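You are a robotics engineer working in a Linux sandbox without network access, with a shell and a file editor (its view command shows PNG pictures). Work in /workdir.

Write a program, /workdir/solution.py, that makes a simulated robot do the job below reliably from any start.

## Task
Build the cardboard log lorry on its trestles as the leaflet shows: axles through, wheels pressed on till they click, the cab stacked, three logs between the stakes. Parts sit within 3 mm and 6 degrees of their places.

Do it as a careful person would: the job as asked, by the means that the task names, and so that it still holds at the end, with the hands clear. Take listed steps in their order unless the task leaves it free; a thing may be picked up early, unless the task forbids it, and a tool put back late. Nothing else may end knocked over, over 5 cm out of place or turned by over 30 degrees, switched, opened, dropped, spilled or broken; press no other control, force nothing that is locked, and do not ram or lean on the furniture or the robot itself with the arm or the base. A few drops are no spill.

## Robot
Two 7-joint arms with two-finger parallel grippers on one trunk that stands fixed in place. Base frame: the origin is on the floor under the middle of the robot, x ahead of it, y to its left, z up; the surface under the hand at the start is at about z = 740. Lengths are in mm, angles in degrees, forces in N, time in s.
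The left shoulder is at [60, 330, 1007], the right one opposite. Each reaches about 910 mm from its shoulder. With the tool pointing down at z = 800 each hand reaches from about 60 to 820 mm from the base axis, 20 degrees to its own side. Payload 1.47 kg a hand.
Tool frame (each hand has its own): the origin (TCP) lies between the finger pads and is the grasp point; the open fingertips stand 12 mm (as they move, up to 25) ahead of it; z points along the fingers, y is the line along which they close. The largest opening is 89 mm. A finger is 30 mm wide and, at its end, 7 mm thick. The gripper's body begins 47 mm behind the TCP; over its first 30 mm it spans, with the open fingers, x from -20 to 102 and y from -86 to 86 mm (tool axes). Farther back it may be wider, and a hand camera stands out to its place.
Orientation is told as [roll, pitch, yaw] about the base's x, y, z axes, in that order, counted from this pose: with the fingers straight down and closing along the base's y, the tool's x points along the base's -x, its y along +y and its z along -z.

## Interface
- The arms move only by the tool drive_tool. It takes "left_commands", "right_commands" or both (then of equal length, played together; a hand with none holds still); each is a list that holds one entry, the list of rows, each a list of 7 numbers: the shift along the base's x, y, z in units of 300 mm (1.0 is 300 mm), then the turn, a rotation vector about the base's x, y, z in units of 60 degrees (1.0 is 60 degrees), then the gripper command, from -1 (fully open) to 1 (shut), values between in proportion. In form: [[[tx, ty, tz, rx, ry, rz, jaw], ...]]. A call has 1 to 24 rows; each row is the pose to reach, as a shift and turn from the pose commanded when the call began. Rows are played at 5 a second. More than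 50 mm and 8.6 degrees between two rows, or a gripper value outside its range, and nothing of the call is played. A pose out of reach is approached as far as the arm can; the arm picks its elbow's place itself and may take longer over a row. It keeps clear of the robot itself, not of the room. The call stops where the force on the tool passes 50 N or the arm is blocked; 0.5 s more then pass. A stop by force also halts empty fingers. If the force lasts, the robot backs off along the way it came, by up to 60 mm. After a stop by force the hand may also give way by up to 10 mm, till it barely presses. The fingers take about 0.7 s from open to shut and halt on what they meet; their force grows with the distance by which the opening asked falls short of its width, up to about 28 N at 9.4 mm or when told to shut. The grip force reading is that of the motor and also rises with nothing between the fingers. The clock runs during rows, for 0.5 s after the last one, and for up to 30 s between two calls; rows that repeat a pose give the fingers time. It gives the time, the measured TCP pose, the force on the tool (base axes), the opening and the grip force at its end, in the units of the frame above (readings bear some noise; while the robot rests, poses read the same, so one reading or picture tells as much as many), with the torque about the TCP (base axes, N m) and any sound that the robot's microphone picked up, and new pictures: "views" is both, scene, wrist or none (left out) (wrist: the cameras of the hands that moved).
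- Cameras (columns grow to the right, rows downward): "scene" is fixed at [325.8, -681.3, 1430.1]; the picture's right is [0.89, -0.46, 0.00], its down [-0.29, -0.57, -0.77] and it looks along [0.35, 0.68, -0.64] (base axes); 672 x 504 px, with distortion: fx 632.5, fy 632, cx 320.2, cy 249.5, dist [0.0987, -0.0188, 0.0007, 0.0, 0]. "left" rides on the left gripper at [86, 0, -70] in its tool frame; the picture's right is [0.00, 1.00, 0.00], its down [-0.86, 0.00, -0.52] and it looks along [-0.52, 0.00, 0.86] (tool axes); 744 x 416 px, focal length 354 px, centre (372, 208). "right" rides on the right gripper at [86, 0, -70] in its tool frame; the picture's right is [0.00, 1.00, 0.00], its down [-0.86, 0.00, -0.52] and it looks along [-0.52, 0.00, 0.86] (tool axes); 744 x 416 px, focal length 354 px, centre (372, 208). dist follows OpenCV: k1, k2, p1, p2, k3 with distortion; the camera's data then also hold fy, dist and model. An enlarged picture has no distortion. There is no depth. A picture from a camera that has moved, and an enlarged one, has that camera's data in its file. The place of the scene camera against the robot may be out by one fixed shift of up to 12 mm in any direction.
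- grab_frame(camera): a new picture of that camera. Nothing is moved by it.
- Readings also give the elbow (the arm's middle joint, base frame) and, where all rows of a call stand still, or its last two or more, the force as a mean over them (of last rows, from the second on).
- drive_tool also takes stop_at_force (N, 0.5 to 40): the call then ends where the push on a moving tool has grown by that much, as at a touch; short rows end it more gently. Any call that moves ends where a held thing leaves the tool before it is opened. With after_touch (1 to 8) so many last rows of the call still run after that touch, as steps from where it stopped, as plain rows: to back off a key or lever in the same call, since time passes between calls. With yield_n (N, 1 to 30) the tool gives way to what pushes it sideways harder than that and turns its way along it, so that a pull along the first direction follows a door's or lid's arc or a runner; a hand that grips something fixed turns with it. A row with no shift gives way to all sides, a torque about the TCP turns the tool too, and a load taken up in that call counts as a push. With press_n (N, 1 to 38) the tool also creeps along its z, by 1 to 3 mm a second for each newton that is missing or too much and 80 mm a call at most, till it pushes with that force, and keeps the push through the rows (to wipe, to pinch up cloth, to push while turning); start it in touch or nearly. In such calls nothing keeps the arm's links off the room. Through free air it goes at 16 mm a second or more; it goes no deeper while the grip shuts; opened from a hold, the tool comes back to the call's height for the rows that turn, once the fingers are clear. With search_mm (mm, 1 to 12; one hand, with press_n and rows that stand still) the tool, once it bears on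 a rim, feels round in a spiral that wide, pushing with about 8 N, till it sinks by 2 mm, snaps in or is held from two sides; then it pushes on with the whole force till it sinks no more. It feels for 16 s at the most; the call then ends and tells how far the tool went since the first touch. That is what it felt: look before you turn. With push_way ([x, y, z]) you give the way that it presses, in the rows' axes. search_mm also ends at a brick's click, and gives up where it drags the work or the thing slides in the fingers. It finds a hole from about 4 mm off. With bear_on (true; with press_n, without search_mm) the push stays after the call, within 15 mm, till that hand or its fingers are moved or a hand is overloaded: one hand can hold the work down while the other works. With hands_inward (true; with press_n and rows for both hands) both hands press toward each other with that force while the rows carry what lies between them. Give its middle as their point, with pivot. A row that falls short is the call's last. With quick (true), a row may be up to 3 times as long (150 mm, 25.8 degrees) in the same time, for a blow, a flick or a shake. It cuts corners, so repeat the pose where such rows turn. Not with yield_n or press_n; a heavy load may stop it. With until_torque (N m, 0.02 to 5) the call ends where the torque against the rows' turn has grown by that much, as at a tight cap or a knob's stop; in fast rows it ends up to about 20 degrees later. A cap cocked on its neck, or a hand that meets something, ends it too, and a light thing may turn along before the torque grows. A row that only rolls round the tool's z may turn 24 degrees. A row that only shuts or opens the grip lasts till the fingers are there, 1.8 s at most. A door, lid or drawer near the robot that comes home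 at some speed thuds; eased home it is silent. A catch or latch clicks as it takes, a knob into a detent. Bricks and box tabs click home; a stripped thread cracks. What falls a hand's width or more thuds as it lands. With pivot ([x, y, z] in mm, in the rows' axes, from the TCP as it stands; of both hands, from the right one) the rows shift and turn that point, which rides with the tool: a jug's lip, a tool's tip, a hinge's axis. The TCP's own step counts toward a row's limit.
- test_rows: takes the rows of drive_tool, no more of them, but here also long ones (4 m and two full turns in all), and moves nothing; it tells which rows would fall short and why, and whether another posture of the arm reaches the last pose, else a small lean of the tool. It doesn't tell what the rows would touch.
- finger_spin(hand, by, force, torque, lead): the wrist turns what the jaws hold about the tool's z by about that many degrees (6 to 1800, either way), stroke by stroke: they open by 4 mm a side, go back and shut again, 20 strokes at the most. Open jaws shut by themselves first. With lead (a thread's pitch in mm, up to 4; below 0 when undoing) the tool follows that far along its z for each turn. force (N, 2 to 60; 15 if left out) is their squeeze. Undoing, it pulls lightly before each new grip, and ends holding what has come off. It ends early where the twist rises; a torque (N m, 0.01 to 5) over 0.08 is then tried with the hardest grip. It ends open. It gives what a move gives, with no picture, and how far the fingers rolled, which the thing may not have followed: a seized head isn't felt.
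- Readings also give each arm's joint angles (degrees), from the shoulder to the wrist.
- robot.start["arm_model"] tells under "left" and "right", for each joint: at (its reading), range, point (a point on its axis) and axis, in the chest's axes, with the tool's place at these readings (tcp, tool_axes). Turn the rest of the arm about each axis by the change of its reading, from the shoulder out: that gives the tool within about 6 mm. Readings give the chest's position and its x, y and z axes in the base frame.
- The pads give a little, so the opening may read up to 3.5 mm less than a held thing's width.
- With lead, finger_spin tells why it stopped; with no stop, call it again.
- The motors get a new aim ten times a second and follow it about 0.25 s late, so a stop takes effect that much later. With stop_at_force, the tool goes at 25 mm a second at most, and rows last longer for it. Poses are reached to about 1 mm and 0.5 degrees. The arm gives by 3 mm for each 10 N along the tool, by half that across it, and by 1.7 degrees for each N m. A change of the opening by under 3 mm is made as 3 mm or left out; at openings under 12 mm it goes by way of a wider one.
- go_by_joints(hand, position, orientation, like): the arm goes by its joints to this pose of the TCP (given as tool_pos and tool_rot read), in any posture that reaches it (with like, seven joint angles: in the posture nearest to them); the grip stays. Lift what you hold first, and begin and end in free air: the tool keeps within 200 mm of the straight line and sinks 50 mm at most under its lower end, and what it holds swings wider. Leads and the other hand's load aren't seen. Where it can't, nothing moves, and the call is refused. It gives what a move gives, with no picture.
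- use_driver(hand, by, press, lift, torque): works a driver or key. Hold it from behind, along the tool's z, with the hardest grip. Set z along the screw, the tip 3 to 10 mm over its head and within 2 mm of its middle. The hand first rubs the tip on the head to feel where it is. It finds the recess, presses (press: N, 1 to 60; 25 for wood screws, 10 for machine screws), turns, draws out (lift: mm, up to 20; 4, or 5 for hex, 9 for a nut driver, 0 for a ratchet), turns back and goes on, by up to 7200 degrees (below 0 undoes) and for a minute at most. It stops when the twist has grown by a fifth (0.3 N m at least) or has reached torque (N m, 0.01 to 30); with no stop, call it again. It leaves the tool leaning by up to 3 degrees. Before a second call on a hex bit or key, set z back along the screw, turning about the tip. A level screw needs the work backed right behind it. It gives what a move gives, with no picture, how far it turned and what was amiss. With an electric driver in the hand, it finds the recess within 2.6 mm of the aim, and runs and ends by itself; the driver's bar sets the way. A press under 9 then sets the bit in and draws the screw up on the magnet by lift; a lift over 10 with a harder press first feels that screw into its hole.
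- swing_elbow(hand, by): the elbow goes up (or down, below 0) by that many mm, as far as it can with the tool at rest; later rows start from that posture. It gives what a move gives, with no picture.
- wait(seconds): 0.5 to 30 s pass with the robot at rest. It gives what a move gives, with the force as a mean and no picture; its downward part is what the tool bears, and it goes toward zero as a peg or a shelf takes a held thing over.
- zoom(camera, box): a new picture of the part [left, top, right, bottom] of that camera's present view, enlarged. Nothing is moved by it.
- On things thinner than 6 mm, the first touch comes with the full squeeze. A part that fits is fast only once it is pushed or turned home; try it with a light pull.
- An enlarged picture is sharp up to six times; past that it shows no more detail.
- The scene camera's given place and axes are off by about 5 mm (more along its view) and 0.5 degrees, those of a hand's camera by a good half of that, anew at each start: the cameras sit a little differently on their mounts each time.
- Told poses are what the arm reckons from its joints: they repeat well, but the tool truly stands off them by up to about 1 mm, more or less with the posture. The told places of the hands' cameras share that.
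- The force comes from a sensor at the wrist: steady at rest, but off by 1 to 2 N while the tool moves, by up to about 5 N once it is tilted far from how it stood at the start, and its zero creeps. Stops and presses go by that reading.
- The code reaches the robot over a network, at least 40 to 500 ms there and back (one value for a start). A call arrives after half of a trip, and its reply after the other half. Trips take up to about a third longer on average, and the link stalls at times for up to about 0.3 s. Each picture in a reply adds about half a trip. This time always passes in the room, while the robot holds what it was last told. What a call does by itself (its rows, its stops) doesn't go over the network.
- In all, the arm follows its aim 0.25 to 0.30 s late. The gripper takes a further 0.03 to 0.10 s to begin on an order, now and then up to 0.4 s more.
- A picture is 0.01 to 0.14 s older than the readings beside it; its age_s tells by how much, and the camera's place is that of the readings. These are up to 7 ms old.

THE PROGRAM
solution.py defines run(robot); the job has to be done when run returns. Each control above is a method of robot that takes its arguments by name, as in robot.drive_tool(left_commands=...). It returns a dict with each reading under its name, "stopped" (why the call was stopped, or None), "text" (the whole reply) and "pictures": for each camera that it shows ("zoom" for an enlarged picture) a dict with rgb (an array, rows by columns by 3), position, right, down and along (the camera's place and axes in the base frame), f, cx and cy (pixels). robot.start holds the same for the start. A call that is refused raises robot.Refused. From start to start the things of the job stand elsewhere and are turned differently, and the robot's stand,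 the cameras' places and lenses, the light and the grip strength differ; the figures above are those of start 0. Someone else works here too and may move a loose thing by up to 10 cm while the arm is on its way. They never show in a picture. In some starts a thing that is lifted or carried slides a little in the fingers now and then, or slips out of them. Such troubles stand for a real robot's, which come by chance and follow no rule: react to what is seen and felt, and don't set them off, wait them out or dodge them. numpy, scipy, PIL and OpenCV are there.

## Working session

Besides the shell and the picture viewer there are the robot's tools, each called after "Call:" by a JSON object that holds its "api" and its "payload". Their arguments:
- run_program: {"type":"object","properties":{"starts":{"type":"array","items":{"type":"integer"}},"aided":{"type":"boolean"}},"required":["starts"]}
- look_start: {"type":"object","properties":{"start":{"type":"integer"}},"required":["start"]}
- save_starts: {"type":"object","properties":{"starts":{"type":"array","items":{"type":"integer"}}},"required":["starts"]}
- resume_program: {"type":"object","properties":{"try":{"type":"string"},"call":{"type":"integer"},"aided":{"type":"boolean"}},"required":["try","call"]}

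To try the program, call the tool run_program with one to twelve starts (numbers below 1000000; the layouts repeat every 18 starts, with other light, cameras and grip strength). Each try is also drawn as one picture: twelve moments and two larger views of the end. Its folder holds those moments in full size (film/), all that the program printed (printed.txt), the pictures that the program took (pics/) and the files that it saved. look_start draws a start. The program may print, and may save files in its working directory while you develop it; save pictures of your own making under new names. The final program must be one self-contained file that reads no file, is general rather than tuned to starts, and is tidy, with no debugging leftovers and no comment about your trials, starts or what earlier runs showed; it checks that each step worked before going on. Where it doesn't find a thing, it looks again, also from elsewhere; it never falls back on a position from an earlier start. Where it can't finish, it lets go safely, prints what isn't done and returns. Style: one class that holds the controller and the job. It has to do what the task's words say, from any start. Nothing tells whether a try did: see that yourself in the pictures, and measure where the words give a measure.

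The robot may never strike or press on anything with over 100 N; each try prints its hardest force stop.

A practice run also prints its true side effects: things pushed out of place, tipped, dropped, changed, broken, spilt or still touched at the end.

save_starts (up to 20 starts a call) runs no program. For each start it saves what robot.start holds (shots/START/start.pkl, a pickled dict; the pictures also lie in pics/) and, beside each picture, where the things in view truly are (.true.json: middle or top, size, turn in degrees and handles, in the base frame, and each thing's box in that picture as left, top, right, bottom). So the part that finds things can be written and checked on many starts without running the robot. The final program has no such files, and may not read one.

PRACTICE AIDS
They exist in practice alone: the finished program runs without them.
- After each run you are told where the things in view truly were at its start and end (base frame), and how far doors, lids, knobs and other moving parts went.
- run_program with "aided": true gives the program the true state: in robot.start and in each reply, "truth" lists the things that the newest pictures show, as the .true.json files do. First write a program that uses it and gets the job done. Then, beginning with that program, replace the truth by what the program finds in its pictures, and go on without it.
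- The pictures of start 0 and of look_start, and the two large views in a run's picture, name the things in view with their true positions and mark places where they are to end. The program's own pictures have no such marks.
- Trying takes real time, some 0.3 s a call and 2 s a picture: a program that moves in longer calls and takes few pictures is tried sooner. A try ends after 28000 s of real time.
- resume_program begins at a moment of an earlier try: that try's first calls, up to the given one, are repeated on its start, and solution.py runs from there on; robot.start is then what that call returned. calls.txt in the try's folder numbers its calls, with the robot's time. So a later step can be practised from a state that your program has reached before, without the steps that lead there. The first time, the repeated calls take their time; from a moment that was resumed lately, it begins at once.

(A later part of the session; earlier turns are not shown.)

```bash
cd /workdir/dev && cat c_ctrl.py
```

```text
class LorryBuilder:
    """The controller of both arms, and the job."""

    def __init__(self, robot):
        self.robot = robot
        self.reply = robot.start
        self.aim = {hand: self.told(hand) for hand in SIDE}           # commanded tool poses, base frame
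        self.gap = dict.fromkeys(SIDE, WIDE_OPEN)                     # commanded openings
        self.load = dict.fromkeys(SIDE)                               # what each hand holds, and how
        self.mount, self.world = {}, {}                               # camera on the tool; mat in the base frame
        self.chassis, self.parts, self.holders = None, [], []
        self.seats, self.clicks = leaflet_steps(), 0

    # ------------------------------------------------------------------------------------------ readings

    def told(self, hand):
        """The tool's pose in the base frame, as the arm tells it."""
        frame = pose(self.reply[hand + "_tool_pos"])
        frame[:3, :3] = Rotation.from_euler("xyz", self.reply[hand + "_tool_rot"], degrees=True).as_matrix()
        return frame @ DOWN

    def tool(self, hand):
        return inv(self.world[hand]) @ self.told(hand)

    def aimed(self, hand):
        return inv(self.world[hand]) @ self.aim[hand]

    def opening(self, hand):
        return self.reply[hand + "_grip_width"]

    def force(self, hand):
        return np.array(self.reply[hand + "_contact_force"]) @ self.world[hand][:3, :3]

    def holds(self, hand):
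        """Whether the fingers still bear on their load."""
        load = self.load[hand]
        return self.reply[hand + "_grasp_force"] > 0.4 * load.force and self.opening(hand) > load.opening - 2.5

    # ------------------------------------------------------------------------------------------ room

    def things(self, *without):
        """The boxes of the chassis and of all parts at rest."""
        known = [part for part in [self.chassis] + self.parts if part is not None and part.state != "held"]
        return [solid for part in known if all(part is not other for other in without)
                for solid in part_boxes(part.kind, part.pose)]

    def obstacles(self, *without):
        return self.things(*without) + self.holders + SURROUNDINGS

    def hand_and_load(self, hand, tool):
        load = self.load[hand]
        carried = part_boxes(load.part.kind, tool @ inv(load.grasp)) if load else []
        return hand_boxes(tool, max(self.opening(hand), self.gap[hand])) + carried

    def loose(self, *kinds):
        return [part for part in self.parts if part.state == "loose" and part.kind in kinds]

    # ------------------------------------------------------------------------------------------ moving

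    def wrist(self, hand, tool):
        """For a tool pose: the last joint's angle from its end stop, and how far the arm is stretched."""
        tool = self.world[hand] @ tool
        arm = apply(tool, -WRIST[0] * Z) - SHOULDERS[hand]
        along = arm @ tool[:3, 2]
        stretch = np.hypot(norm(arm - along * tool[:3, 2]) - WRIST[1], along)
        return SIDE[hand] * (yaw_and_lean(tool)[0] - heading(arm)) % 360, stretch

    def reaches(self, hand, tool):
        twist, stretch = self.wrist(hand, tool)
        return 15 < twist < 345 and 210 < stretch < 630 and angle(tool[:3, 2], -Z) < 66

    def drive(self, paths, **options):
        """Play a path of tool poses for each hand named. Tells whether the call ran to its end."""
        commands = {}
        for hand, path in paths.items():
            start, jaw = self.aim[hand], float(np.clip(1 - 2 * self.gap[hand] / WIDE_OPEN, -1, 1))
            rows = [self.world[hand] @ row for row in path]
            commands[hand + "_commands"] = [[[*map(float, (row[:3, 3] - start[:3, 3]) / 300),
                                              *map(float, turn_of(row @ inv(start)) / 60), jaw] for row in rows]]
        self.reply = self.robot.drive_tool(**commands, **options)
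        self.clicks += any(sound in str(self.reply.get("heard")) for sound in ("snap", "click"))
        if self.reply["stopped"]:
            self.aim = {hand: self.told(hand) for hand in SIDE}
        else:
            self.aim.update({hand: self.world[hand] @ path[-1] for hand, path in paths.items()})
        return not self.reply["stopped"]

    def path(self, hand, stops, pace=40.0):
        """Rows from the commanded pose through the stops; the wrist turns the way that its joint allows."""
        rows = [self.aimed(hand)]
        twist = self.wrist(hand, rows[0])[0]
        twist += 360 * np.round((self.reply[hand + "_joint angles"][6] + 180 - twist) / 360)
        for end in stops:
            start = rows[-1]
            (yaw, lean), (end_yaw, end_lean) = yaw_and_lean(start), yaw_and_lean(end)
            turn, way = (end_yaw - yaw + 180) % 360 - 180, (end - start)[:3, 3]
            if abs(turn) > 5 or norm(way[:2]) > 60:
                end_twist = self.wrist(hand, end)[0]
                turn += 360 * np.round((SIDE[hand] * (end_twist - twist) - turn) / 360)
                twist = end_twist
            count = int(np.ceil(max(norm(way) / pace, np.hypot(turn, norm(end_lean - lean)) / 7.5, 1)))
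            rows += [tool_at(start[:3, 3] + way * k, yaw + turn * k, lean + (end_lean - lean) * k)
                     for k in np.arange(1, count + 1) / count]
        return rows[1:]

    def move(self, hand, *stops, pace=40.0, **options):
        rows = self.path(hand, stops, pace)
        return all(self.drive({hand: rows[k:k + 24]}, **options) for k in range(0, len(rows), 24))

    def lag(self, hand):
        return (self.aimed(hand) - self.tool(hand))[:3, 3]

    def steer(self, hand, goal, **options):
        """Move to the goal, allowing for how far the arm stands off its aim."""
        return self.move(hand, moved(goal, self.lag(hand)), **options)

    def back_off(self, hand, *shifts, pace=12.0):
        """Move by these shifts, one after the other."""
        return self.move(hand, *(moved(self.aimed(hand), by) for by in np.cumsum(shifts, axis=0)), pace=pace)

    def grip(self, hand, opening):
        self.gap[hand] = opening
        self.drive({hand: [self.aimed(hand)]})

    def route(self, hand, goal):
        """The stops of a clear way to the goal: straight, or else up, over and down."""
        start = self.aimed(hand)
        cloud, boxes = skin(self.hand_and_load(hand, np.eye(4))), self.obstacles()

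        def clear(rows):
            return all(gaps(apply(row, cloud), boxes).min() > 14 for row in rows)

        if clear([start] + self.path(hand, [goal], 15)):
            return [goal]
        for height in np.arange(max(start[2, 3], goal[2, 3]), 330, 20):
            stops = [moved(end, (height - end[2, 3]) * Z) for end in (start, goal)]
            if clear([row for row in self.path(hand, stops, 15) if row[2, 3] > height - 0.1]):
                return stops + [goal]
        return [moved(end, (330 - end[2, 3]) * Z) for end in (start, goal)] + [goal]

    def travel(self, hand, goal, then=()):
        """Go through free air to the goal; the other hand makes way for that and for the poses `then`."""
        for _ in range(3):
            stops = self.route(hand, goal)
            cloud = skin(self.hand_and_load(hand, np.eye(4)))
            other = self.hand_and_load(OTHER[hand], self.tool(OTHER[hand]))
            if any(gaps(apply(row, cloud), other).min() < 25 for row in self.path(hand, stops) + list(then)):
                self.park(OTHER[hand])
            self.move(hand, *stops)
            if norm(self.lag(hand)) > 1.6 or norm(turn_of(self.aim[hand] @ inv(self.told(hand)))) > 1:
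                self.aim[hand] = self.told(hand)
            if self.load[hand] and not self.holds(hand):
                return False
            miss = inv(goal) @ self.tool(hand)
            if norm(miss[:3, 3]) < 3 and norm(turn_of(miss)) < 2:
                return True
        return False

    def park(self, hand):
        self.move(hand, *self.route(hand, tool_at((-90, SIDE[hand] * 310, 200), SIDE[hand] * 80)))
        self.aim[hand] = self.told(hand)

    # ------------------------------------------------------------------------------------------ looking

    @staticmethod
    def told_camera(picture):
        frame = pose(picture["position"])
        frame[:3, :3] = Rotation.from_matrix(np.array([picture[k] for k in ("right", "down", "along")]).T).as_matrix()
        return frame

    @staticmethod
    def view_of(picture, camera, blockers=()):
        return SimpleNamespace(rgb=picture["rgb"].astype(np.float32), pose=camera, f=picture["f"], range=np.inf,
                               centre=np.array([picture["cx"], picture["cy"]]), blockers=list(blockers))

    def blockers(self, hand):
        return (finger_boxes(self.tool(hand), self.opening(hand), 1.0)
                + hand_boxes(self.tool(OTHER[hand]), self.opening(OTHER[hand]), 1.0))

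    def look(self, hand, doubt=1.5):
        """A picture from the hand, located on the grid; this also corrects where the arm reckons the mat."""
        picture = self.robot.grab_frame(camera=hand)["pictures"][hand]
        view = self.view_of(picture, self.tool(hand) @ self.mount[hand], self.blockers(hand) + self.things())
        view.hand, view.colours = hand, colours_of(view.rgb)
        if locate(view, doubt):
            self.world[hand] = self.told(hand) @ self.mount[hand] @ inv(view.pose)
        view.blockers = self.blockers(hand)
        return view

    def zoom(self, view, points, margin):
        """An enlarged picture of those points, from where the view was taken."""
        points = points[in_picture(view, points)]
        if len(points) == 0:
            return view
        pixels, depth = project(view, points)
        size = np.array(view.rgb.shape[1::-1], float)
        low, high = pixels.min(axis=0), pixels.max(axis=0)
        share = max(((high - low + 2 * margin * view.f / depth.mean()) / size).max(), 1 / 6)
        if share > 0.7:
            return view
        half = size / 2 * share
        middle = np.clip((low + high) / 2, half, size - half)
        reply = self.robot.zoom(camera=view.hand, box=[float(v) for v in (*(middle - half), *(middle + half))])
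        return self.view_of(reply["pictures"]["zoom"], view.pose, view.blockers)

    def close_ups(self, views, part, margin=6.0):
        """Enlarged pictures of the part; the cameras must still be where the views were taken."""
        return [self.zoom(view, visible_outline(view, part.kind, part.pose, self.things(part))[0], margin) for view in views]

    def find_mat(self):
        """Place the mat roughly from the first pictures; with too little of it in them, look from higher up."""
        guess = pose((560, 0, TABLE_TOP + MAT_THICKNESS))
        self.world = dict.fromkeys(SIDE, guess)
        pictures = list(self.robot.start["pictures"].values())
        for hand in SIDE:
            self.mount[hand] = inv(self.told(hand)) @ self.told_camera(self.robot.start["pictures"][hand])
        for attempt in range(3):
            views = [self.view_of(picture, inv(guess) @ self.told_camera(picture)) for picture in pictures]
            place, score = mat_place(views, 240, np.arange(-45, 45.1, 1.5))
            if score > 0.6:
                self.world = dict.fromkeys(SIDE, guess @ place)
                return
            for hand in SIDE:
                self.move(hand, tool_at((-200 + 80 * attempt, SIDE[hand] * 250, 400), SIDE[hand] * 15))
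                pictures.append(self.robot.grab_frame(camera=hand)["pictures"][hand])
        raise RuntimeError("the mat was not found")

    def round_about(self, hand, centre, yaws):
        """Tool poses from which the camera looks at the place from several sides, drawn in to the arm's reach."""
        inward = unit((apply(inv(self.world[hand]), SHOULDERS[hand]) - [*centre[:2], 0]) * [1, 1, 0])
        for yaw in yaws:
            ideal = tool_at((*centre[:2], 185), SIDE[hand] * yaw) @ pose(95 * X)
            tools = [moved(ideal, k * inward, np.cross(inward, Z) * max(k, 0) / 8) for k in (0, 15, -20, 30, -40, 45, 60, 90, -80)]
            yield from [tool for tool in tools if self.reaches(hand, tool)][:1]

    def calibrate(self, hand):
        """Look over the hand's half of the mat, and find from that how its camera truly sits on it."""
        told_mount, samples, views = self.mount[hand], [], []
        for tool, doubt in zip(self.round_about(hand, (-10, SIDE[hand] * 190), (15, 65, 160, 255)), (8, 4, 3, 3)):
            self.travel(hand, tool)
            views.append(self.look(hand, doubt))
            samples.append((self.told(hand), views[-1].pose))
            world = self.world[hand]

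            def misfit(x):
                mat, mount = moved(world, x[:3], x[3:6]), moved(told_mount, x[6:9], x[9:])
                errors = [inv(told) @ mat @ camera @ inv(mount) for told, camera in samples]
                return np.concatenate([np.r_[error[:3, 3] / 0.4, turn_of(error) / 0.08] for error in errors]
                                      + [x[6:9] / 4, x[9:] / 0.4, [(mat[2, 3] - TABLE_TOP - MAT_THICKNESS) / 0.8]])

            x = least_squares(misfit, np.zeros(12)).x
            self.mount[hand] = moved(told_mount, x[6:9], x[9:])
            self.world[hand] = self.told(hand) @ self.mount[hand] @ inv(views[-1].pose)
        self.mount[hand] = moved(self.mount[hand], -jaw_middle(views, self.mount[hand], self.opening(hand)) * Y)
        self.world[hand] = self.told(hand) @ self.mount[hand] @ inv(views[-1].pose)
        return views

    # ------------------------------------------------------------------------------------------ finding parts

    def take_stock(self, views):
        """Forget the loose parts that are no longer where they were, and find those that are missing."""
        if self.missing("chassis"):
            for frame in find(views, "chassis", 1, [], resting_poses("chassis")):
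                self.chassis = SimpleNamespace(kind="chassis", pose=frame, state="fitted")
        for part in self.loose(*KIT):
            score, points = likeness(views, part.kind, part.pose, np.zeros((1, 3)), 1.5, self.things(part))
            if points > 60 and score[0] < 0.55:
                self.forget(part)
        for kind in filter(self.missing, KIT):
            for frame in find(views, kind, self.missing(kind), self.things(), resting_poses(kind)):
                if kind == "wheel" and frame[1, 1] > frame[2, 1]:      # the face toward the chassis is the inner one
                    frame = frame @ HALF_TURN
                self.parts.append(SimpleNamespace(kind=kind, pose=frame, home=frame, state="loose", way_out=None))
                self.holders += holder_boxes(kind, frame)

    def missing(self, kind):
        if kind == "chassis":
            return self.chassis is None
        return KIT[kind] - sum(part.kind == kind for part in self.parts)

    def forget(self, part):
        self.parts = [other for other in self.parts if other is not part]

    def look_round(self, hand, centre):
        """Views of a place from four sides."""
        self.gap[hand], views = WIDE_OPEN, []
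        self.park(OTHER[hand])
        for tool in self.round_about(hand, centre, (35, 110, 185, 260)):
            self.travel(hand, tool)
            views.append(self.look(hand))
        return views

    def search(self, kind, near):
        """Look for a missing part: round the place given, then over both halves of the mat and its middle."""
        side = np.sign(near[1]) or 1.0
        for centre in (np.clip(near[:2], (-60, -250), (40, 250)), (-10, side * 200), (-10, -side * 200), (0, 0)):
            self.take_stock(self.look_round("left" if centre[1] > 0 else "right", centre))
            if not self.missing(kind):
                return

    def survey(self):
        self.find_mat()
        views = []
        for hand in SIDE:
            self.park(OTHER[hand])
            views += self.calibrate(hand)
        self.take_stock(views)
        if self.missing("chassis"):
            self.search("chassis", np.zeros(3))
        if self.missing("chassis"):
            raise RuntimeError("the chassis was not found")

    def refit(self, views, part, spread):
        """Fit a part at rest to the views. Tells whether it is there."""
        found, share, count = fit(views, part.kind, part.pose, spread, others=self.things(part), reaches=(3, 2, 1.2, 0.7, 0.5))
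        if share < 0.5 or count < 15:
            return False
        part.pose = found
        return True

    def refit_chassis(self, views):
        """Follow the chassis, which has some play on its trestles, with all that sits on it."""
        before = self.chassis.pose
        self.chassis.pose = pose(before[:3, 3] * [1, 1, 0], heading(before[:3, 0]) * Z)
        self.refit(views, self.chassis, (1, 1, 0.2, 0.15, 0.15, 0.7))
        for part in self.parts:
            if part.state == "fitted":
                part.pose = self.chassis.pose @ inv(before) @ part.pose

    def vantage(self, hand, kind, frame, poses, near, marks, vain):
        """A tool pose like `near` from which this hand sees the marks and a part that the other hand holds.

        It is clear of the other hand at all of its `poses`, and unlike those that were tried in `vain`.
        """
        holder, target = OTHER[hand], apply(frame, middle_of(kind) - 45 * Y * (kind == "axle"))
        taken = [hand_boxes(tool, self.opening(holder)) for tool in poses]
        cloud, things, obstacles = skin(hand_boxes(np.eye(4), WIDE_OPEN)), self.things(), self.obstacles()
        across = np.eye(3) - np.outer(frame[:3, 1], frame[:3, 1]) * (kind in ("axle", *RODS))
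        first = unit(across @ (apply(poses[0], self.mount[holder][:3, 3]) - target))
        best = (-np.inf, None)
        for yaw, slope, distance in lattice(np.arange(0, 360, 15), (28, 40, 52), (250, 330)):
            ahead = apply(pose(turn=yaw * Z), X)
            eye = target + distance * (np.sin(np.radians(slope)) * Z - np.cos(np.radians(slope)) * ahead)
            tool = tool_at(eye, yaw, (52 - slope) * np.cross(ahead, Z)) @ pose(-self.mount[hand][:3, 3])
            if (SIDE[hand] * (eye - target)[1] < 50 or not self.reaches(hand, tool) or hidden(marks, eye, things).any()
                    or any(norm((tool - other)[:3, 3]) < 90 for other in vain)):
                continue
            points = apply(frame, outline(kind, apply(inv(frame), eye))[:, :3])
            in_sight = np.sum(~hidden(points, eye, taken[0] + things))
            score = (np.log(1 + in_sight * norm(np.cross(first, unit(across @ (eye - target))))) - distance / 1000
                     - norm((tool - near)[:3, 3]) / 1500 - abs(self.wrist(hand, tool)[0] - self.wrist(hand, near)[0]) / 400)
            if score > best[0]:
                points = apply(tool, cloud)
                if gaps(points, sum(taken, [])).min() > 45 and gaps(points, obstacles).min() > 25:
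                    best = (score, tool)
        return best[1]

    def measure(self, hand):
        """Find with both cameras how the load sits in the fingers. Returns the views if that succeeds."""
        load = self.load[hand]
        part, views = load.part, [self.look(each) for each in SIDE]
        tool = self.tool(hand)
        part.pose = tool @ inv(load.grasp)
        squash = max(1 - self.opening(hand) / load.width, 0) * (part.kind in ("wheel", "axle"))
        found, share, count = fit_held(self.close_ups(views, part, 12), part.kind, part.pose, tool, self.things(), squash)
        self.refit_chassis(views)
        if share < 0.55 or count < 30:
            return None
        part.pose, load.grasp = found, inv(found) @ tool
        return views
```

```bash
cd /workdir/dev && cat d_job.py
```

```text
    # ------------------------------------------------------------------------------------------ planning

    def stance(self, hand, part, frame, grasp, opening, way, near):
        """The cheapest way to have the part at that pose in this grasp: cost, the tool's pose, its least gap.

        Loose cab blocks in the way count for less than other things, since they can be set aside.
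        """
        movable = [other for other in self.loose("bonnet", "window") if other is not part]
        fixed = self.obstacles(part, *movable)
        soft = [solid for other in movable for solid in part_boxes(other.kind, other.pose)]
        cloud = skin(hand_boxes(np.eye(4), opening))
        best = (np.inf, None, -np.inf)
        for same in symmetries(part.kind):
            tool = level(part.kind, frame) @ same @ grasp
            cost = (0.03 * angle(tool[:3, 2], -Z) + 0.15 * abs(90 - angle(tool[:3, 1], Z))
                    + 0.01 * abs(self.wrist(hand, tool)[0] - self.wrist(hand, near)[0])
                    + 0.1 * max(abs(self.wrist(hand, tool)[0] - 180) - 135, 0))
            if cost < best[0] and self.reaches(hand, tool) and abs(tool[2, 1]) < 0.7:
                back = self.way_up(tool) if way is None else way
                points = np.vstack([apply(tool, cloud) + k * back for k in (0, 8, 20)])
                room = gaps(points, fixed)
                cost += np.sum(0.2 * np.maximum(7 - room, 0) + 25 * np.maximum(0.6 - room, 0))
                cost += np.sum(np.clip(2 * (7 - gaps(points, soft)), 0, 14))
                if cost < best[0]:
                    best = (cost, tool, room.min())
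        return best

    @staticmethod
    def way_up(tool):
        """The steepest way along which open fingers leave what lies between them."""
        return unit(Z - tool[:3, 1] * tool[2, 1])

    def plan(self, hand, part, goal, way):
        """The best grasp with which the hand can both take the part and hold it at the goal."""
        best = SimpleNamespace(cost=np.inf)
        for grasp, width, cost in grasps(part.kind):
            if cost < best.cost:
                pick = self.stance(hand, part, part.pose, grasp, width + 9, None, self.tool(hand))
                if cost + pick[0] < best.cost:
                    put = self.stance(hand, part, goal, grasp, width + 3, way, pick[1])
                    if cost + pick[0] + put[0] < best.cost:
                        best = SimpleNamespace(cost=cost + pick[0] + put[0], hand=hand, grasp=grasp, width=width,
                                               pick=pick[1], put=put[1], room=pick[2])
        return best

    def seat_pose(self, seat):
        """Where the seat now is; a wheel's seat is on its axle."""
        if seat.kind == "wheel":
            return self.axle_of(seat).pose @ pose(-2 * WHEEL_Y * Y) @ HALF_TURN
        return self.chassis.pose @ seat.pose

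    def way_of(self, seat):
        return self.chassis.pose[:3, :3] @ seat.way

    def axle_of(self, seat):
        return next(other.part for other in self.seats if other.kind == "axle" and other.pose[0, 3] == seat.pose[0, 3])

    def hand_at(self, frame):
        return "left" if frame[1, 3] > 0 else "right"

    def work_zones(self):
        """The room that axles and wheels need, where they lie and on their way to the chassis."""
        zones = [box(level(part.kind, part.pose), (-34, -34, -25), (34, 34, 25)) for part in self.loose("wheel", "axle")]
        for seat in self.seats:
            if seat.part is None and seat.kind in ("wheel", "axle"):
                zones.append(box(self.chassis.pose @ seat.pose, (-32, 0, -25), (32, seat.mouth + 45, 25)))
        return zones

    def free_spot(self, part, hand):
        """A clear place on the hand's side of the mat to lay the part, resting as it should."""
        rest, _ = resting_poses(part.kind)[0 if part.kind != "roof" else 1]
        spots = lattice(np.arange(-110, 111, 10), SIDE[hand] * np.arange(-60, 311, 10), [20])
        room = np.minimum(distances(spots, self.things(part) + self.holders), distances(spots, self.work_zones()) + 12)
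        spot = spots[np.argmax(np.minimum(room, 66) - 0.01 * norm(spots - part.pose[:3, 3]))]
        return pose(spot * [1, 1, 0] - middle_of(part.kind) * [1, 1, 0]) @ rest

    # ------------------------------------------------------------------------------------------ handling

    def pick(self, part, plan):
        """Take the part as planned. Tells whether the hand now holds it."""
        hand, up = plan.hand, self.way_up(plan.pick)
        part.pose = plan.pick @ inv(plan.grasp)
        self.gap[hand] = WIDE_OPEN if part.kind in BLOCKS else plan.width + 24
        if not self.travel(hand, moved(plan.pick, (62 - min(plan.pick[2, 3], 35)) * up + 15 * Z), [plan.pick]):
            return False
        if not self.refit(self.close_ups([self.look(hand)], part), part, (3, 3, 0.4, 0.5, 0.5, 3)):
            self.forget(part)
            return False
        tool = part.pose @ plan.grasp
        self.gap[hand] = plan.width + 9
        self.steer(hand, moved(tool, 24 * up))
        if not self.steer(hand, tool, pace=5, stop_at_force=TOUCH):
            self.back_off(hand, 40 * up)
            self.forget(part)
            return False
        astray = inv(tool) @ self.tool(hand)                           # closing, the pads take out the rest of it
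        grasp = plan.grasp @ pose(astray[:3, 3] * [1, 0, 1], turn_of(astray) * Y)
        self.grip(hand, max(plan.width - SQUEEZE[part.kind], 0))
        force, opening = self.reply[hand + "_grasp_force"], self.opening(hand)
        self.load[hand], part.state = SimpleNamespace(part=part, grasp=grasp, force=force, opening=opening,
                                                      width=plan.width), "held"
        if force < 3 or not 0.4 * plan.width < opening < plan.width + 2:
            self.lose(hand)
            return False
        gripped = self.aimed(hand)
        if part.way_out is None:
            self.back_off(hand, 18 * Z, pace=5)
        elif not self.move(hand, moved(gripped, part.way_out), pace=2, stop_at_force=TOUCH) and self.holds(hand):
            self.move(hand, gripped, pace=3, stop_at_force=TOUCH)
            self.let_go(hand, "loose")
            self.back_off(hand, 45 * Z)
            return False
        part.way_out = None
        return True

    def let_go(self, hand, state):
        load, self.load[hand] = self.load[hand], None
        load.part.pose, load.part.state = self.tool(hand) @ inv(load.grasp), state
        self.grip(hand, load.width + (3 if load.width > 12 else 8))

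    def lose(self, hand):
        """Give up a load that is not in the fingers as it should be, and draw the hand back."""
        part = self.load[hand].part
        self.let_go(hand, "loose")
        self.forget(part)
        self.back_off(hand, 45 * Z)

    def lay_down(self, hand, goal):
        """Set the load down on the mat. Tells whether it got there."""
        load = self.load[hand]
        _, tool, room = self.stance(hand, load.part, goal, load.grasp, load.width + 3, None, self.tool(hand))
        if room < 0 or not self.travel(hand, moved(tool, 50 * Z), [tool]):
            return False
        self.move(hand, moved(tool, 16 * Z), pace=5, stop_at_force=TOUCH)
        self.steer(hand, moved(tool, 0.3 * Z), pace=4, stop_at_force=TOUCH)
        if (self.tool(hand) - tool)[2, 3] > 3:
            self.back_off(hand, 30 * Z)
            return False
        self.let_go(hand, "loose")
        self.back_off(hand, 15 * Z, 30 * Z)
        return True

    def put_back(self, hand):
        """Be rid of the load: lay it where it was found, or on a free spot, or else on whatever is below it."""
        part = self.load[hand].part
        for goal in (part.home, self.free_spot(part, hand)):
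            if self.holds(hand) and self.lay_down(hand, goal):
                return
        if self.holds(hand):
            self.move(hand, moved(self.aimed(hand), -self.aimed(hand)[2, 3] * Z), pace=5, stop_at_force=TOUCH)
        self.lose(hand)

    def set_aside(self, part):
        """Move a block to a free spot. Tells whether that went well."""
        hand = self.hand_at(part.pose)
        spot = self.free_spot(part, hand)
        goals = [moved(spot @ pose(middle_of(part.kind)), turn=yaw * Z) @ pose(-middle_of(part.kind)) for yaw in (0, 90, 180, 270)]
        plan, goal = min(((self.plan(hand, part, goal, None), goal) for goal in goals), key=lambda entry: entry[0].cost)
        if not (np.isfinite(plan.cost) and self.pick(part, plan)):
            return False
        part.home = goal
        self.put_back(hand)
        return not self.missing(part.kind)

    def in_the_way(self, part, seat, plan):
        """A loose block that hinders this plan, if there is one."""
        needed = hand_boxes(plan.pick, plan.width + 9) + (self.work_zones() if seat.kind in ("wheel", "axle") else [])
        for other in self.loose("bonnet", "window"):
            if other is not part and gaps(skin(part_boxes(other.kind, other.pose)), needed).min() < 1.5:
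                return other
        return None

    def release_pose(self, hand, seat, way):
        """The tool's pose at which the load is let go, and how far short of its seat that is."""
        load = self.load[hand]
        for short in seat.shorts:
            _, tool, room = self.stance(hand, load.part, moved(self.seat_pose(seat), short * way), load.grasp,
                                        load.width + 3, way, self.tool(hand))
            if room > 0.4:
                return tool, short
        return None, 0

    def hover(self, hand, ready, way, tool):
        """Bring the load to the pose from which it goes in along `way` till the tool is at `tool`."""
        if norm((ready - self.tool(hand))[:3, 3]) < 15:
            return True
        if way[2] > 0.5:
            return self.travel(hand, ready, [tool])
        if not self.travel(hand, moved(ready, 40 * Z), [tool]):
            return False
        if not self.move(hand, ready, pace=5, stop_at_force=TOUCH):
            self.back_off(hand, 45 * Z)
            return False
        return True

    def insert(self, hand, seat):
        """Bring the load to its seat, sight it in, slide it home and let go. Tells whether all of that went well."""
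        load, helper = self.load[hand], OTHER[hand]
        part, way, vain = load.part, self.way_of(seat), []
        for attempt in range(4):
            tool, short = self.release_pose(hand, seat, way)
            if tool is None:
                return False
            ready = moved(tool, (seat.mouth + 12 - short) * way)
            near, peg = self.tool(helper), np.zeros((0, 3))
            if seat.kind == "wheel":
                axle = self.axle_of(seat)
                near, peg = pusher(axle.pose), apply(axle.pose, [(0, k - AXLE_TIP, 4.5) for k in (0, 8)])
            if not self.hover(hand, ready, way, tool):
                return False
            post = self.vantage(helper, part.kind, ready @ inv(load.grasp), [ready, tool], near, peg, vain)
            if post is not None:
                self.gap[helper] = WIDE_OPEN
                self.travel(helper, post)
            if not (self.hover(hand, ready, way, tool) and self.holds(hand)):
                return False
            views = self.measure(hand)
            if views is None and attempt < 2:
                vain.append(self.tool(helper))
                continue
            if seat.kind == "wheel":
                self.refit([self.zoom(view, peg, 12) for view in views or ()], axle, (0.5, 2, 0.5, 0.3, 0.01, 0.3))
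                self.brace(helper, axle.pose, 0.5)
            tool, short = self.release_pose(hand, seat, way)
            if tool is None or not self.hover(hand, moved(tool, (seat.mouth + 12 - short) * way), way, tool):
                return False
            if self.slide_in(hand, tool, way, seat.mouth - short) and (seat.kind != "log" or self.sits_firm(hand)):
                self.let_go(hand, "fitted")
                part.pose = moved(self.seat_pose(seat), short * way * (way[2] < 0.5))
                self.back_off(hand, *([12 * way, 14 * (way + Z)] if way[2] < 0.5 else [16 * way, 26 * way]))
                return True
            if not self.holds(hand):
                return False
            self.move(hand, moved(self.aimed(hand), ((ready - self.aimed(hand))[:3, 3] @ way) * way), pace=5)
        return False

    def sits_firm(self, hand):
        """Look whether the load still sits in the fingers as it was last seen."""
        load = self.load[hand]
        expected = self.tool(hand) @ inv(load.grasp)
        if not self.holds(hand) or self.measure(hand) is None:
            return False
        return norm(np.cross(Z, (load.part.pose - expected)[:3, 3])) < 1.5

    def slide_in(self, hand, tool, way, depth):
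        """Steer the load up to the mouth, `depth` before the tool's last pose, and slide it in while it goes lightly."""
        lags = []
        for before in (9, 6, 3):
            aim = moved(tool, np.mean(lags or [self.lag(hand)], axis=0))
            if not self.move(hand, moved(aim, (depth + before) * way), pace=5, stop_at_force=TOUCH):
                return False
            lags.append(self.lag(hand))
        rest, entered = self.force(hand), max(depth - 5, 0)
        for distance, turn in PECKS:
            aim = moved(tool, np.mean(lags, axis=0) + distance * apply(pose(turn=turn * way), unit(np.cross(X, way))))
            going = self.move(hand, moved(aim, (depth + 3) * way), moved(aim, entered * way), pace=1.5, stop_at_force=FIRM)
            if going and (self.force(hand) - rest) @ way < 1.2:
                self.move(hand, aim, pace=4, stop_at_force=FIRM)
                return (self.tool(hand) - tool)[:3, 3] @ way < 1.5
            self.move(hand, moved(aim, (depth + 4) * way), pace=4)
            if not self.holds(hand):
                break
        return False

    def brace(self, hand, hub, gap):
        """Bring the shut fingers to that gap from a wheel's outer face."""
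        tool, out = pusher(hub), hub[:3, 1]
        self.gap[hand] = 0
        if norm((tool - self.tool(hand))[:3, 3]) > 12:
            self.travel(hand, moved(tool, 14 * out + 35 * Z), [tool])
            self.move(hand, moved(tool, 10 * out), pace=5, stop_at_force=TOUCH)
        return self.steer(hand, moved(tool, gap * out), pace=3, stop_at_force=TOUCH)

    def push_axle(self, hand, seat):
        """Push an axle the rest of its way with the shut fingers."""
        self.brace(hand, seat.part.pose, 2)
        seat.part.pose = self.seat_pose(seat)
        out = seat.part.pose[:3, 1]
        self.steer(hand, pusher(moved(seat.part.pose, 0.4 * out)), pace=3, stop_at_force=FIRM)
        self.back_off(hand, 10 * out, 20 * Z + 10 * out)

    def press_wheel(self, hand, seat):
        """Press the wheel on between both hands, evenly and a little harder each time. Tells whether it clicked.

        Arms that bear on something also push across, so each step takes that out again.
        """
        axle, helper, edge = self.axle_of(seat), OTHER[hand], 15 * X + fingertip(0) * Z
        self.brace(helper, axle.pose, 0.3)
        self.brace(hand, seat.part.pose, 1)
        axis = axle.pose[:3, 1]
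        inward, across = {hand: axis, helper: -axis}, np.eye(3) - np.outer(axis, axis)
        rest, start = ({each: read(each) for each in SIDE} for read in (self.force, self.aimed))
        hubs, clicks = {each: apply(self.tool(each), edge) for each in SIDE}, self.clicks
        for _ in range(36):
            force = {each: self.force(each) - rest[each] for each in SIDE}
            push = {each: -force[each] @ inward[each] for each in SIDE}
            if self.clicks > clicks or max(push.values()) > HARDEST_PRESS:
                break
            paths = {}
            for each in SIDE:
                ahead = 3.0 if min(push.values()) > 1.5 else 1.5 * (push[each] < 1.5) * (1 if each == hand else 0.3)
                step = (across @ (0.7 * (hubs[each] - apply(self.tool(each), edge)) + GIVE * force[each])
                        + inward[each] * (ahead + 0.5 * (push[OTHER[each]] - push[each])))
                paths[each] = [moved(self.aimed(each), share * step) for share in (0.5, 1)]
            if not self.drive(paths):
                break
        eased = {each: moved(start[each], inward[each] * (inward[each] @ (self.tool(each) - start[each])[:3, 3])) for each in SIDE}
        self.drive({each: [moved(eased[each], share * (self.aimed(each) - eased[each])[:3, 3]) for share in np.linspace(1, 0, 7)]
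                    + [moved(eased[each], -k * inward[each] + max(k - 10, 0) * 2 * Z) for k in (4, 10, 16, 22)]
                    for each in SIDE})
        if self.clicks > clicks:
            axle.pose = self.chassis.pose @ pose((seat.pose[0, 3], WHEEL_Y, BORE_Z))
        seat.part.pose = self.seat_pose(seat)
        return self.clicks > clicks

    # ------------------------------------------------------------------------------------------ the job

    def in_place(self, seat, views):
        """Whether the views show the seat's part in its place; None if they don't show it at all."""
        part, goal = seat.part, self.chassis.pose @ seat.pose
        if not self.refit(views, part, (2, 2, 1, 1, 1, 1)):
            return None
        distance, turn = offset(seat.kind, part.pose, goal)
        if seat.kind in ("axle", "wheel"):
            part.pose = goal @ pose(apply(inv(goal), part.pose[:3, 3]) * Y)
        return distance < 2.8 and turn < 5.5

    def check(self, hand, seat):
        """Look whether the seat's part sits in its place; in doubt look again from all round, and along its way in."""
        views = [self.look(each) for each in SIDE]
        self.refit_chassis(views)
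        if self.in_place(seat, self.close_ups(views, seat.part)):
            return True
        views = self.look_round(hand, self.seat_pose(seat)[:3, 3])
        self.refit_chassis(views)
        goal, shifts = self.seat_pose(seat), np.arange(0, seat.mouth + 1)[:, None] * self.way_of(seat)
        scores = likeness(views, seat.kind, goal, shifts, 1.5, self.things(seat.part))[0] - 0.005 * norm(shifts)
        seat.part.pose = moved(goal, shifts[scores.argmax()])
        return self.in_place(seat, views)

    def secure(self, hand, seat):
        """Push the part home if its kind needs that. Tells whether it then sits right; None if it is gone."""
        for _ in range(2 if seat.kind in ("axle", "wheel") else 1):
            if seat.kind == "wheel" and self.press_wheel(hand, seat):
                return True
            if seat.kind == "axle":
                self.push_axle(hand, seat)
            verdict = self.check(hand, seat)
            if verdict is None or (verdict and seat.kind != "wheel"):
                return verdict
        return False

    def take_off(self, seat):
        """Take a part that sits badly off the lorry and lay it back. Tells whether it came off."""
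        part = seat.part
        part.state, part.way_out = "loose", (seat.mouth + 10) * self.way_of(seat)
        hand = self.hand_at(part.home)
        plan = self.plan(hand, part, part.home, None)
        if np.isfinite(plan.cost) and plan.room > -0.5 and self.pick(part, plan):
            self.put_back(hand)
            if seat.kind == "wheel":                                   # it may click with its other face inward
                part.pose = part.home = part.pose @ HALF_TURN
        elif any(part is other for other in self.parts):
            part.state = "fitted"
            return False
        return True

    def choose(self, seat):
        """The loose part that is best fitted to the seat, and the plan for it."""
        way = self.way_of(seat)
        goal = moved(self.seat_pose(seat), seat.shorts[-1] * way)
        options = []
        for part in self.loose(seat.kind):
            plan = self.plan(self.hand_at(goal if way[2] < 0.5 else part.pose), part, goal, way)
            if np.isfinite(plan.cost):
                options.append((plan.cost + 0.01 * norm((part.pose - goal)[:3, 3]), part, plan))
        if not options:
            raise RuntimeError(f"no {seat.kind} was found that a hand can fit")
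        return min(options, key=lambda option: option[0])[1:]

    def install(self, seat):
        """Fetch a part and fit it to the seat; look round and start over when that goes wrong."""
        trouble_at = self.seat_pose(seat)[:3, 3] if self.missing(seat.kind) else None
        for _ in range(8):
            if trouble_at is not None:
                self.search(seat.kind, trouble_at)
            part, plan = self.choose(seat)
            hand, trouble_at = plan.hand, part.pose[:3, 3]
            hindrance = self.in_the_way(part, seat, plan)
            if hindrance:
                trouble_at = None if self.set_aside(hindrance) else hindrance.pose[:3, 3]
            elif self.pick(part, plan):
                inserted, trouble_at = self.insert(hand, seat), self.tool(hand)[:3, 3]
                if not inserted:
                    self.put_back(hand)
                    continue
                seat.part = part
                seat.done = self.secure(hand, seat)
                if seat.done is None:
                    self.forget(part)
                elif seat.done or not self.take_off(seat):
                    return
                seat.part = None
        raise RuntimeError(f"the {seat.name} could not be fitted")

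    def build(self):
        try:
            if self.chassis is None:
                self.survey()
            for seat in self.seats:
                if seat.part is None:
                    self.install(seat)
        except (RuntimeError, self.robot.Refused) as trouble:
            print("Stopped:", trouble)
        for hand in SIDE:
            if self.load[hand]:
                self.put_back(hand)
            self.park(hand)
        undone = [seat.name for seat in self.seats if not seat.done]
        print("Not done: " + ", ".join(undone) if undone else "The lorry is built.")


def run(robot):
    LorryBuilder(robot).build()
```

```bash
cd /workdir/dev && sed -n 343,388p a_geom.py; cat dbg.py mk.py ed.py ev.sh rg.sh sc.py
```

```text
def sample(image, pixels, method=cv2.INTER_LINEAR):
    pixels = pixels.astype(np.float32)
    return cv2.remap(image, pixels[..., 0], pixels[..., 1], method, borderMode=cv2.BORDER_REPLICATE)


def in_picture(view, points, margin=3):
    pixels, depth = project(view, points)
    size = np.array(view.rgb.shape[1::-1])
    inside = (pixels > margin).all(axis=-1) & (pixels < size - 1 - margin).all(axis=-1)
    return inside & (depth > 20) & (norm(points - view.pose[:3, 3]) < view.range)


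def is_mat(rgb):
    r, g, b = np.moveaxis(rgb, -1, 0)
    return (g > 1.2 * r) & (b > 1.2 * r) & (b < 1.3 * g) & (g > 35)


def colours_of(rgb):
    """The palette entry that is nearest to each pixel."""
    def features(values):
        r, g, b = np.moveaxis(np.log(values + 15), -1, 0)
        return np.stack([(g - r) / 0.05, (b - g) / 0.05, np.maximum(r, g) / 0.3], axis=-1)

    mat = is_mat(rgb)
    gain = PALETTE[TEAL] / np.median(rgb[mat], axis=0) if mat.sum() > 2000 else 1.0
    pixels = features(cv2.GaussianBlur(rgb, (0, 0), 0.6) * gain)
    return np.argmin([norm(pixels - entry) for entry in features(PALETTE)], axis=0).astype(np.uint8)


def visible_outline(view, kind, part, others=()):
    """The outline's points in sight: places, pixels, outward normals in the picture, depths, rows."""
    eye = view.pose[:3, 3]
    rows = outline(kind, apply(inv(part), eye))
    points = apply(part, rows[:, :3])
    keep = in_picture(view, points)
    keep[keep] = ~hidden(points[keep], eye, view.blockers + list(others))
    rows, points = rows[keep], points[keep]
    pixels, depth = project(view, points)
    tangents, outward = (project(view, points + 0.1 * rows[:, k:k + 3] @ part[:3, :3].T)[0] - pixels for k in (3, 6))
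    normals = unit(tangents)[:, ::-1] * [1, -1]
    normals *= np.where((normals * outward).sum(axis=1) < 0, -1, 1)[:, None]
    return points, pixels, normals, depth, rows




# ---- development hooks
import time as _time, pickle as _pickle, base64 as _b64, traceback as _tb, functools as _ft
np.set_printoptions(precision=2, suppress=True, linewidth=250)
_S = SimpleNamespace(n=0, quiet=0, calls=0, t=0, depth=0, b=None, cpu=_time.process_time(), draw=True)
_LOG = open('log.txt', 'w', buffering=1)
def log(*a):
    print(f'[{_S.calls:4d} {_S.t:6.1f}]' + '  ' * _S.depth, *a, file=_LOG)
def _draw(views, kind, part, guess, name):
    ims = []
    for v in views:
        im = v.rgb.astype(np.uint8).copy()
        for T, col in ((guess, (255, 0, 255)), (part, (0, 255, 0))):
            for u in visible_outline(v, kind, T)[1]:
                cv2.circle(im, (int(round(u[0])), int(round(u[1]))), 1 if col[0] == 0 and kind != 'mat' else 0, col, -1)
        ims.append(cv2.resize(im, (744, 416)))
    cv2.imwrite(name, np.hstack(ims)[..., ::-1], [cv2.IMWRITE_JPEG_QUALITY, 80])
_fit = fit
def fit(views, kind, guess, spread, axes=None, *a, **k):
    out = _fit(views, kind, guess, spread, axes, *a, **k)
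    if _S.quiet: return out
    if kind == 'mat':
        return out
    _S.n += 1
    d = np.eye(3) if axes is None else axes[:3, :3].T
    log(f'fit#{_S.n} {kind} at', out[0][:3, 3], 'd', d @ (out[0] - guess)[:3, 3], 'r', d @ turn_of(out[0] @ inv(guess)), 'q %.2f n %d' % out[1:])
    if _S.draw: _draw(views, kind, out[0], guess, f'f{_S.n:03d}_{kind}.jpg')
    return out
_fit_held = fit_held
def fit_held(views, kind, expected, tool, others, squash):
    _S.quiet += 1
    t = _time.process_time()
    out = _fit_held(views, kind, expected, tool, others, squash)
    _S.quiet -= 1
    _S.n += 1
    d = tool[:3, :3].T
    log(f'fit#{_S.n} held {kind} at', out[0][:3, 3], 'd', d @ (out[0] - expected)[:3, 3], 'r', d @ turn_of(out[0] @ inv(expected)), 'q %.2f n %d' % out[1:], '%.1fs' % (_time.process_time() - t))
    _draw(views, kind, out[0], expected, f'f{_S.n:03d}_{kind}.jpg')
    vs = [SimpleNamespace(rgb=v.rgb.astype(np.uint8), pose=v.pose, f=v.f, range=v.range, centre=v.centre, blockers=v.blockers) for v in views]
    _pickle.dump((vs, kind, expected, tool, others, squash, out), open(f'held{_S.n:03d}.pkl', 'wb'))
    return out
_find = find
def find(views, kind, *a, **k):
    _S.quiet += 1
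    t = _time.process_time()
    out = _find(views, kind, *a, **k)
    _S.quiet -= 1
    log('find', kind, '%.1fs' % (_time.process_time() - t), [(f[:3, 3].round(1).tolist(), round(float(heading(f[:3, 0])), 1), round(float(angle(f[:3, 2], Z)), 1)) for f in out])
    return out
_locate = locate
def locate(view, doubt):
    before = view.pose
    ok = _locate(view, doubt)
    d = view.pose @ inv(before)
    if not ok or norm((view.pose - before)[:3, 3]) > 1.5: log('locate', view.hand, ok, (view.pose - before)[:3, 3], turn_of(d))
    return ok
class _Proxy:
    def __init__(self, robot):
        self._r = robot
    def __getattr__(self, name):
        f = getattr(self._r, name)
        if name in ('start', 'Refused'): return f
        def call(*a, **k):
            _S.calls += 1
            r = f(*a, **k)
            _S.t = r.get('t', _S.t)
            return r
        return call
_drive = LorryBuilder.drive
def _dr(self, paths, **o):
    ok = _drive(self, paths, **o)
    r = self.reply
    extra = [l for l in r['text'].split('\n') if not l.startswith(('t:', 'left', 'right', 'chest', 'truth'))]
    for h, p in paths.items():
        T = self.tool(h); y, l = yaw_and_lean(T)
        log(f'>{h[0].upper()}{len(p)}', T[:3, 3], 'y%.0f l%.0f' % (y, norm(l)), 'err', (T - p[-1])[:3, 3], 'F', self.force(h), 'w %.1f g %.1f' % (self.opening(h), r[h + '_grasp_force']),
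            'j7 %.0f el %.0f' % (r[h + '_joint angles'][6], r[h + '_elbow'][2]), o.get('stop_at_force', ''), r['stopped'] or '', ' '.join(extra)[:200])
    return ok
LorryBuilder.drive = _dr
def _short(a):
    if isinstance(a, np.ndarray): return str(a[:3, 3].round(1) if a.shape == (4, 4) else a.round(2))
    if isinstance(a, SimpleNamespace):
        if hasattr(a, 'name'): return a.name
        if hasattr(a, 'kind'): return a.kind + _short(a.pose)
        if hasattr(a, 'cost'): return 'plan(%.1f)' % a.cost if not np.isfinite(a.cost) else 'plan(%s %.1f w%.0f room %.1f pick y%.0f l%.0f put y%.0f l%.0f)' % (a.hand, a.cost, a.width, a.room, yaw_and_lean(a.pick)[0], norm(yaw_and_lean(a.pick)[1]), yaw_and_lean(a.put)[0], norm(yaw_and_lean(a.put)[1]))
        return 'ns'
    if isinstance(a, tuple): return '(' + ', '.join(map(_short, a)) + ')'
    if isinstance(a, list): return 'list%d' % len(a)
    if isinstance(a, float): return '%.2f' % a
    return str(a)
def _trace(name):
    f = getattr(LorryBuilder, name, None)
    if f is None: return
    @_ft.wraps(f)
    def g(self, *a, **k):
        log(name, *map(_short, a))
        _S.depth += 1
        t = _time.process_time()
        try:
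            out = f(self, *a, **k)
        finally:
            _S.depth -= 1
        if out is not None or _time.process_time() - t > 3: log('=', name, _short(out), 'cpu %.1f' % (_time.process_time() - t))
        return out
    setattr(LorryBuilder, name, g)
for _n in ('survey search park pick let_go lose lay_down set_aside insert slide_in brace push_axle press_wheel check '
           'vantage measure forget inspect put_back sits_firm look_round take_off').split():
    _trace(_n)
_offset = offset
def offset(kind, part, goal):
    out = _offset(kind, part, goal)
    log('offset', kind, goal[:3, :3].T @ (part - goal)[:3, 3], '%.2f mm %.1f deg' % out)
    return out
_install = LorryBuilder.install
def _inst(self, seat):
    state = {k: v for k, v in self.__dict__.items() if k not in ('robot', 'reply')}
    _pickle.dump((_S.calls, state), open('state_%s.pkl' % seat.name.replace(' ', '_'), 'wb'))
    log('==== INSTALL', seat.name)
    if seat.name == _STOP: raise RuntimeError('stop')
    return _install(self, seat)
LorryBuilder.install = _inst
def snap(b, name, pt=None, mm=300):
    p = b.robot.grab_frame(camera='scene')['pictures']['scene']
    v = b.view_of(p, inv(b.world['left']) @ b.told_camera(p))
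    u, z = project(v, np.array([25, 0, 50.]) if pt is None else np.array(pt, float)); h = np.array([1, .75]) * max(56, mm / 2 * v.f / z)
    u = np.clip(u, h, [672, 504] - h)
    r = b.robot.zoom(camera='scene', box=[float(a) for a in (*(u - h), *(u + h))])
    cv2.imwrite(name + '.jpg', r['pictures']['zoom']['rgb'][..., ::-1])
def run(robot):
    b = _S.b = LorryBuilder(_Proxy(robot))
    if _STATE:
        _S.calls, state = _pickle.loads(_b64.b64decode(_STATE))
        b.__dict__.update(state)
        b.reply = b.robot.wait(seconds=0.5)
    try:
        b.build()
    except Exception:
        log(_tb.format_exc())
        print(_tb.format_exc()[-600:])
    log('END cpu %.0f' % (_time.process_time() - _S.cpu))
    for s in b.seats:
        if s.part: log(s.name, s.part.pose[:3, 3])
    if b.chassis: log('chassis', b.chassis.pose[:3, 3], turn_of(b.chassis.pose), 'world', b.world['left'][:3, 3], b.world['right'][:3, 3])
import sys, base64, pickle, glob
# usage: mk.py [final] [stop=name] [state=path] [extra=file]
o = dict(a.split('=', 1) if '=' in a else (a, 1) for a in sys.argv[1:])
src = ''.join(open('/workdir/dev/' + f).read() for f in ('a_geom.py', 'b_kit.py', 'c_ctrl.py', 'd_job.py'))
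if 'final' not in o:
    state = b''
    if 'state' in o:
        state = open(o['state'], 'rb').read()
        print('resume at call', pickle.loads(state)[0])
    src += '\n_STOP = %r\n_STATE = %r\n' % (o.get('stop', '').replace('_', ' '), base64.b64encode(state)) + open('/workdir/dev/dbg.py').read()
    if 'extra' in o: src += open(o['extra']).read()
open('/workdir/solution.py', 'w').write(src)
compile(src, 'solution.py', 'exec')
print(len(src.split('\n')), 'lines')
import re
def sub(f, a, b, n=1):
    s = open(f).read(); assert s.count(a) >= 1, (f, a); open(f, 'w').write(s.replace(a, b) if n == 0 else s.replace(a, b, n))
def method(f, name, new):
    s = open(f).read()
    m = re.search(r'    def %s\(.*?(?=\n    def |\n    @|\n    # ---|\n\ndef |\Z)' % name, s, re.S); assert m, name
    open(f, 'w').write(s[:m.start()] + new.strip('\n') + '\n' + s[m.end():])
def function(f, name, new):
    s = open(f).read()
    m = re.search(r'(?m)^def %s\(.*?(?=\n\n\n|\Z)' % name, s, re.S); assert m, name
    open(f, 'w').write(s[:m.start()] + new.strip('\n') + ('\n' if m.end() == len(s) else '') + s[m.end():])
#!/bin/bash
# ev.sh RUN: the unusual events of a run
for d in /workdir/runs/$1*; do echo "== $(basename $d)"; grep -a "INSTALL\|= press_wheel False\|= check False\|look_round [lr]\|= insert False\|= slide_in False\|= sits_firm False\|take_off\|= pick False\|search [a-z]* \[\|thud\|put_back\|set_aside [bw]\|Traceback\|blocked\|passed\|= lay_down False" $d/log.txt | sed 's/^\[ *\([0-9]*\) *[0-9.]*\]/\1/; s/ cpu [0-9.]*//; s/  */ /g; s/>.*\(heard: [a-z]*\).*/\1/; s/>.*\(stopped.*\)/\1/; s/==== INSTALL/#/' | cut -c1-60 | awk '/#/{h=$0; next} {if(h!="") {printf "\n%s: ", h; h=""}; printf "%s | ", $0}' | cut -c1-${W:-700}; echo; done
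#!/bin/bash
# rg.sh RUN FROM TO [grep pattern]: log lines between two call numbers
awk -v a=$2 -v b=$3 '{s=$0; sub(/^\[ */,"",s); split(s,p," "); if (p[1]+0>=a && p[1]+0<=b) print}' /workdir/runs/$1/log.txt | grep -a "${4:-.}" | sed 's/^\[ *\([0-9]*\) *[0-9.]*\]/\1/; s/ cpu [0-9.]*//; s/  */ /g; s/\[ /[/g; s/ \]/]/g; s/stopped in row.*the force on the tool changed.*/FSTOP/' | cut -c1-${W:-150}
# score a "truly, at the end" line given on stdin
import sys,re,numpy as np
for line in sys.stdin:
    items=[(m[0].strip(),np.array([float(x) for x in m[1].split(',')]),float(m[2])) for m in re.findall(r'([a-z ]+) middle \[([^\]]*)\], turned (-?[0-9.]+)',line)]
    ch=[i for i in items if i[0]=='lorry chassis']
    if not ch: continue
    c=ch[0]; a=np.radians(c[2]+90); R=np.array([[np.cos(a),np.sin(a),0],[-np.sin(a),np.cos(a),0],[0,0,1]])
    G={'wheel axle':[(62,0,-32),(-62,0,-32)],'wheel':[(62,-39.6,-32),(-62,-39.6,-32)],'bonnet':[(-64,0,1)],'window block':[(-52,0,22)],'cab roof':[(-52,0,36)],'stake':[(x,y,4) for x in(4,72) for y in(24,-24)],'log':[(38,-10.5,-0.5),(38,10.5,-0.5),(38,0,16.5)]}
    out=[]
    for n,p,t in items:
        if n in G: out.append('%s %.1f'%(n.split()[-1],min(np.linalg.norm(R@(p-c[1])-g) for g in G[n])))
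    print(len(out),'; '.join(out))
```

```bash
cd /workdir/dev && W=900 ./ev.sh 019 ; ls ../runs | tail -8
```

```text
== 019_start19

18 # front axle: 18 set_aside bonnet[ 130.9 -103. -0.4] | 25 put_back right | 
90 # front wheel: 145 = slide_in False | 151 Traceback (most recent call last): | 

== 019_start21

18 # front axle: 18 set_aside bonnet[ 53.2 -82.6 -0.3] | 25 put_back right | 30 set_aside window[ 121.1 -215. -0.4] | 37 put_back right | 

== 019_start26

18 # front axle: 18 set_aside bonnet[118.8 -95.1 -0.4] | 25 put_back right | 
59 # rear axle: 89 look_round left [86.96 39.01 23.17] | 100 = look_round list4 | 
263 # stake 1: 273 = insert False | 273 put_back right | 277 = lay_down False | 282 search stake [ 23.83 9.16 177.99] | 282 look_round left [23.83 9.16] | 293 = look_round list4 | 304 = insert False | 304 put_back right | 309 search stake [ 20.96 12.29 177.4 ] | 309 look_round left [20.96 12.29] | 318 = look_round list4 | 330 = insert False | 330 put_back right | 334 = lay_down False | 338 = lay_down False | 340 heard: thud | 341 search stake [ 20.29 11.11 177.13] | 341 look_round left [20.29 11.11] | 350 = look_round list4 | 362 = insert False | 362 put_back right | 367 search stake [ 24.91 8.23 177.18] | 367 look_round left [24.91 8.23] | 378 = look_round list4 | 390 = insert False | 390 put_back right | 395 search stake [ 24.19 9.18 176.87] | 395 look_round left [24.19 9.18] | 406 = look_round list4 | 418 = insert False | 418 put_back right | 423 search stake [ 24.67 9.18 177.92] | 42

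== 019_start27

18 # front axle: 18 set_aside bonnet[ 86. -99.9 -0.4] | 25 put_back right | 
60 # rear axle: 89 look_round left [86.39 39.29 23.22] | 95 = look_round list2 | 
258 # stake 1: 269 = insert False | 269 put_back right | 274 search stake [ 28.98 20.28 177.27] | 274 look_round left [28.98 20.28] | 284 = look_round list3 | 296 = insert False | 296 put_back right | 301 search stake [ 26.92 18.59 177.44] | 301 look_round left [26.92 18.59] | 311 = look_round list3 | 
336 # stake 2: 346 = insert False | 346 put_back right | 351 search stake [ 65.46 -5.8 136.4 ] | 351 look_round right [40. -5.8] | 357 = look_round list2 | 
406 # stake 4: 416 = insert False | 416 put_back right | 421 search stake [ 88.14 -30.67 137.49] | 421 look_round right [ 40. -30.67] | 431 = look_round list3 | 441 = insert False | 441 put_back right | 446 search stake [ 89.05 -29.91 137.54] | 446 look_round right [ 40. -29.91] | 456 = look_round list3 | 466 = insert False | 466 put_back right | 471 search stake [ 87.32 -30. 137.5 ] | 471 look_round right [ 40. -30.] | 481 = look_round list3 | 491 = insert False | 491 put_back right | 496 search stake [ 86.18 -30.95 137.82] | 496 look_round right [ 40. -30.95] | 506 = look_round list3 | 516 = insert False | 516 put_back right | 520 = lay_down False | 525 search stake [ 88.26 -31.05 137.65] | 525 look_round right [ 40. -31.05] | 535 = look_round list3 | 545 = insert False | 545 put_back right | 550 search stake [ 90.97 -38.26 138.19] | 550 look_round right [ 40. -38.26] | 560 = look_roun

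== 019_start28

18 # front axle: 18 set_aside bonnet[ 82. -234.9 -0.1] | 25 put_back right | 
228 # roof: 236 = insert False | 236 put_back right | 238 search roof [ -61.9 -223.31 153.27] | 238 look_round right [ -60. -223.31] | 247 = look_round list4 | 

== 019_start34

78 # front wheel: 127 = slide_in False | 
350 # stake 4: 392 = slide_in False | 

018_start22
018_start25
019_start19
019_start21
019_start26
019_start27
019_start28
019_start34
```

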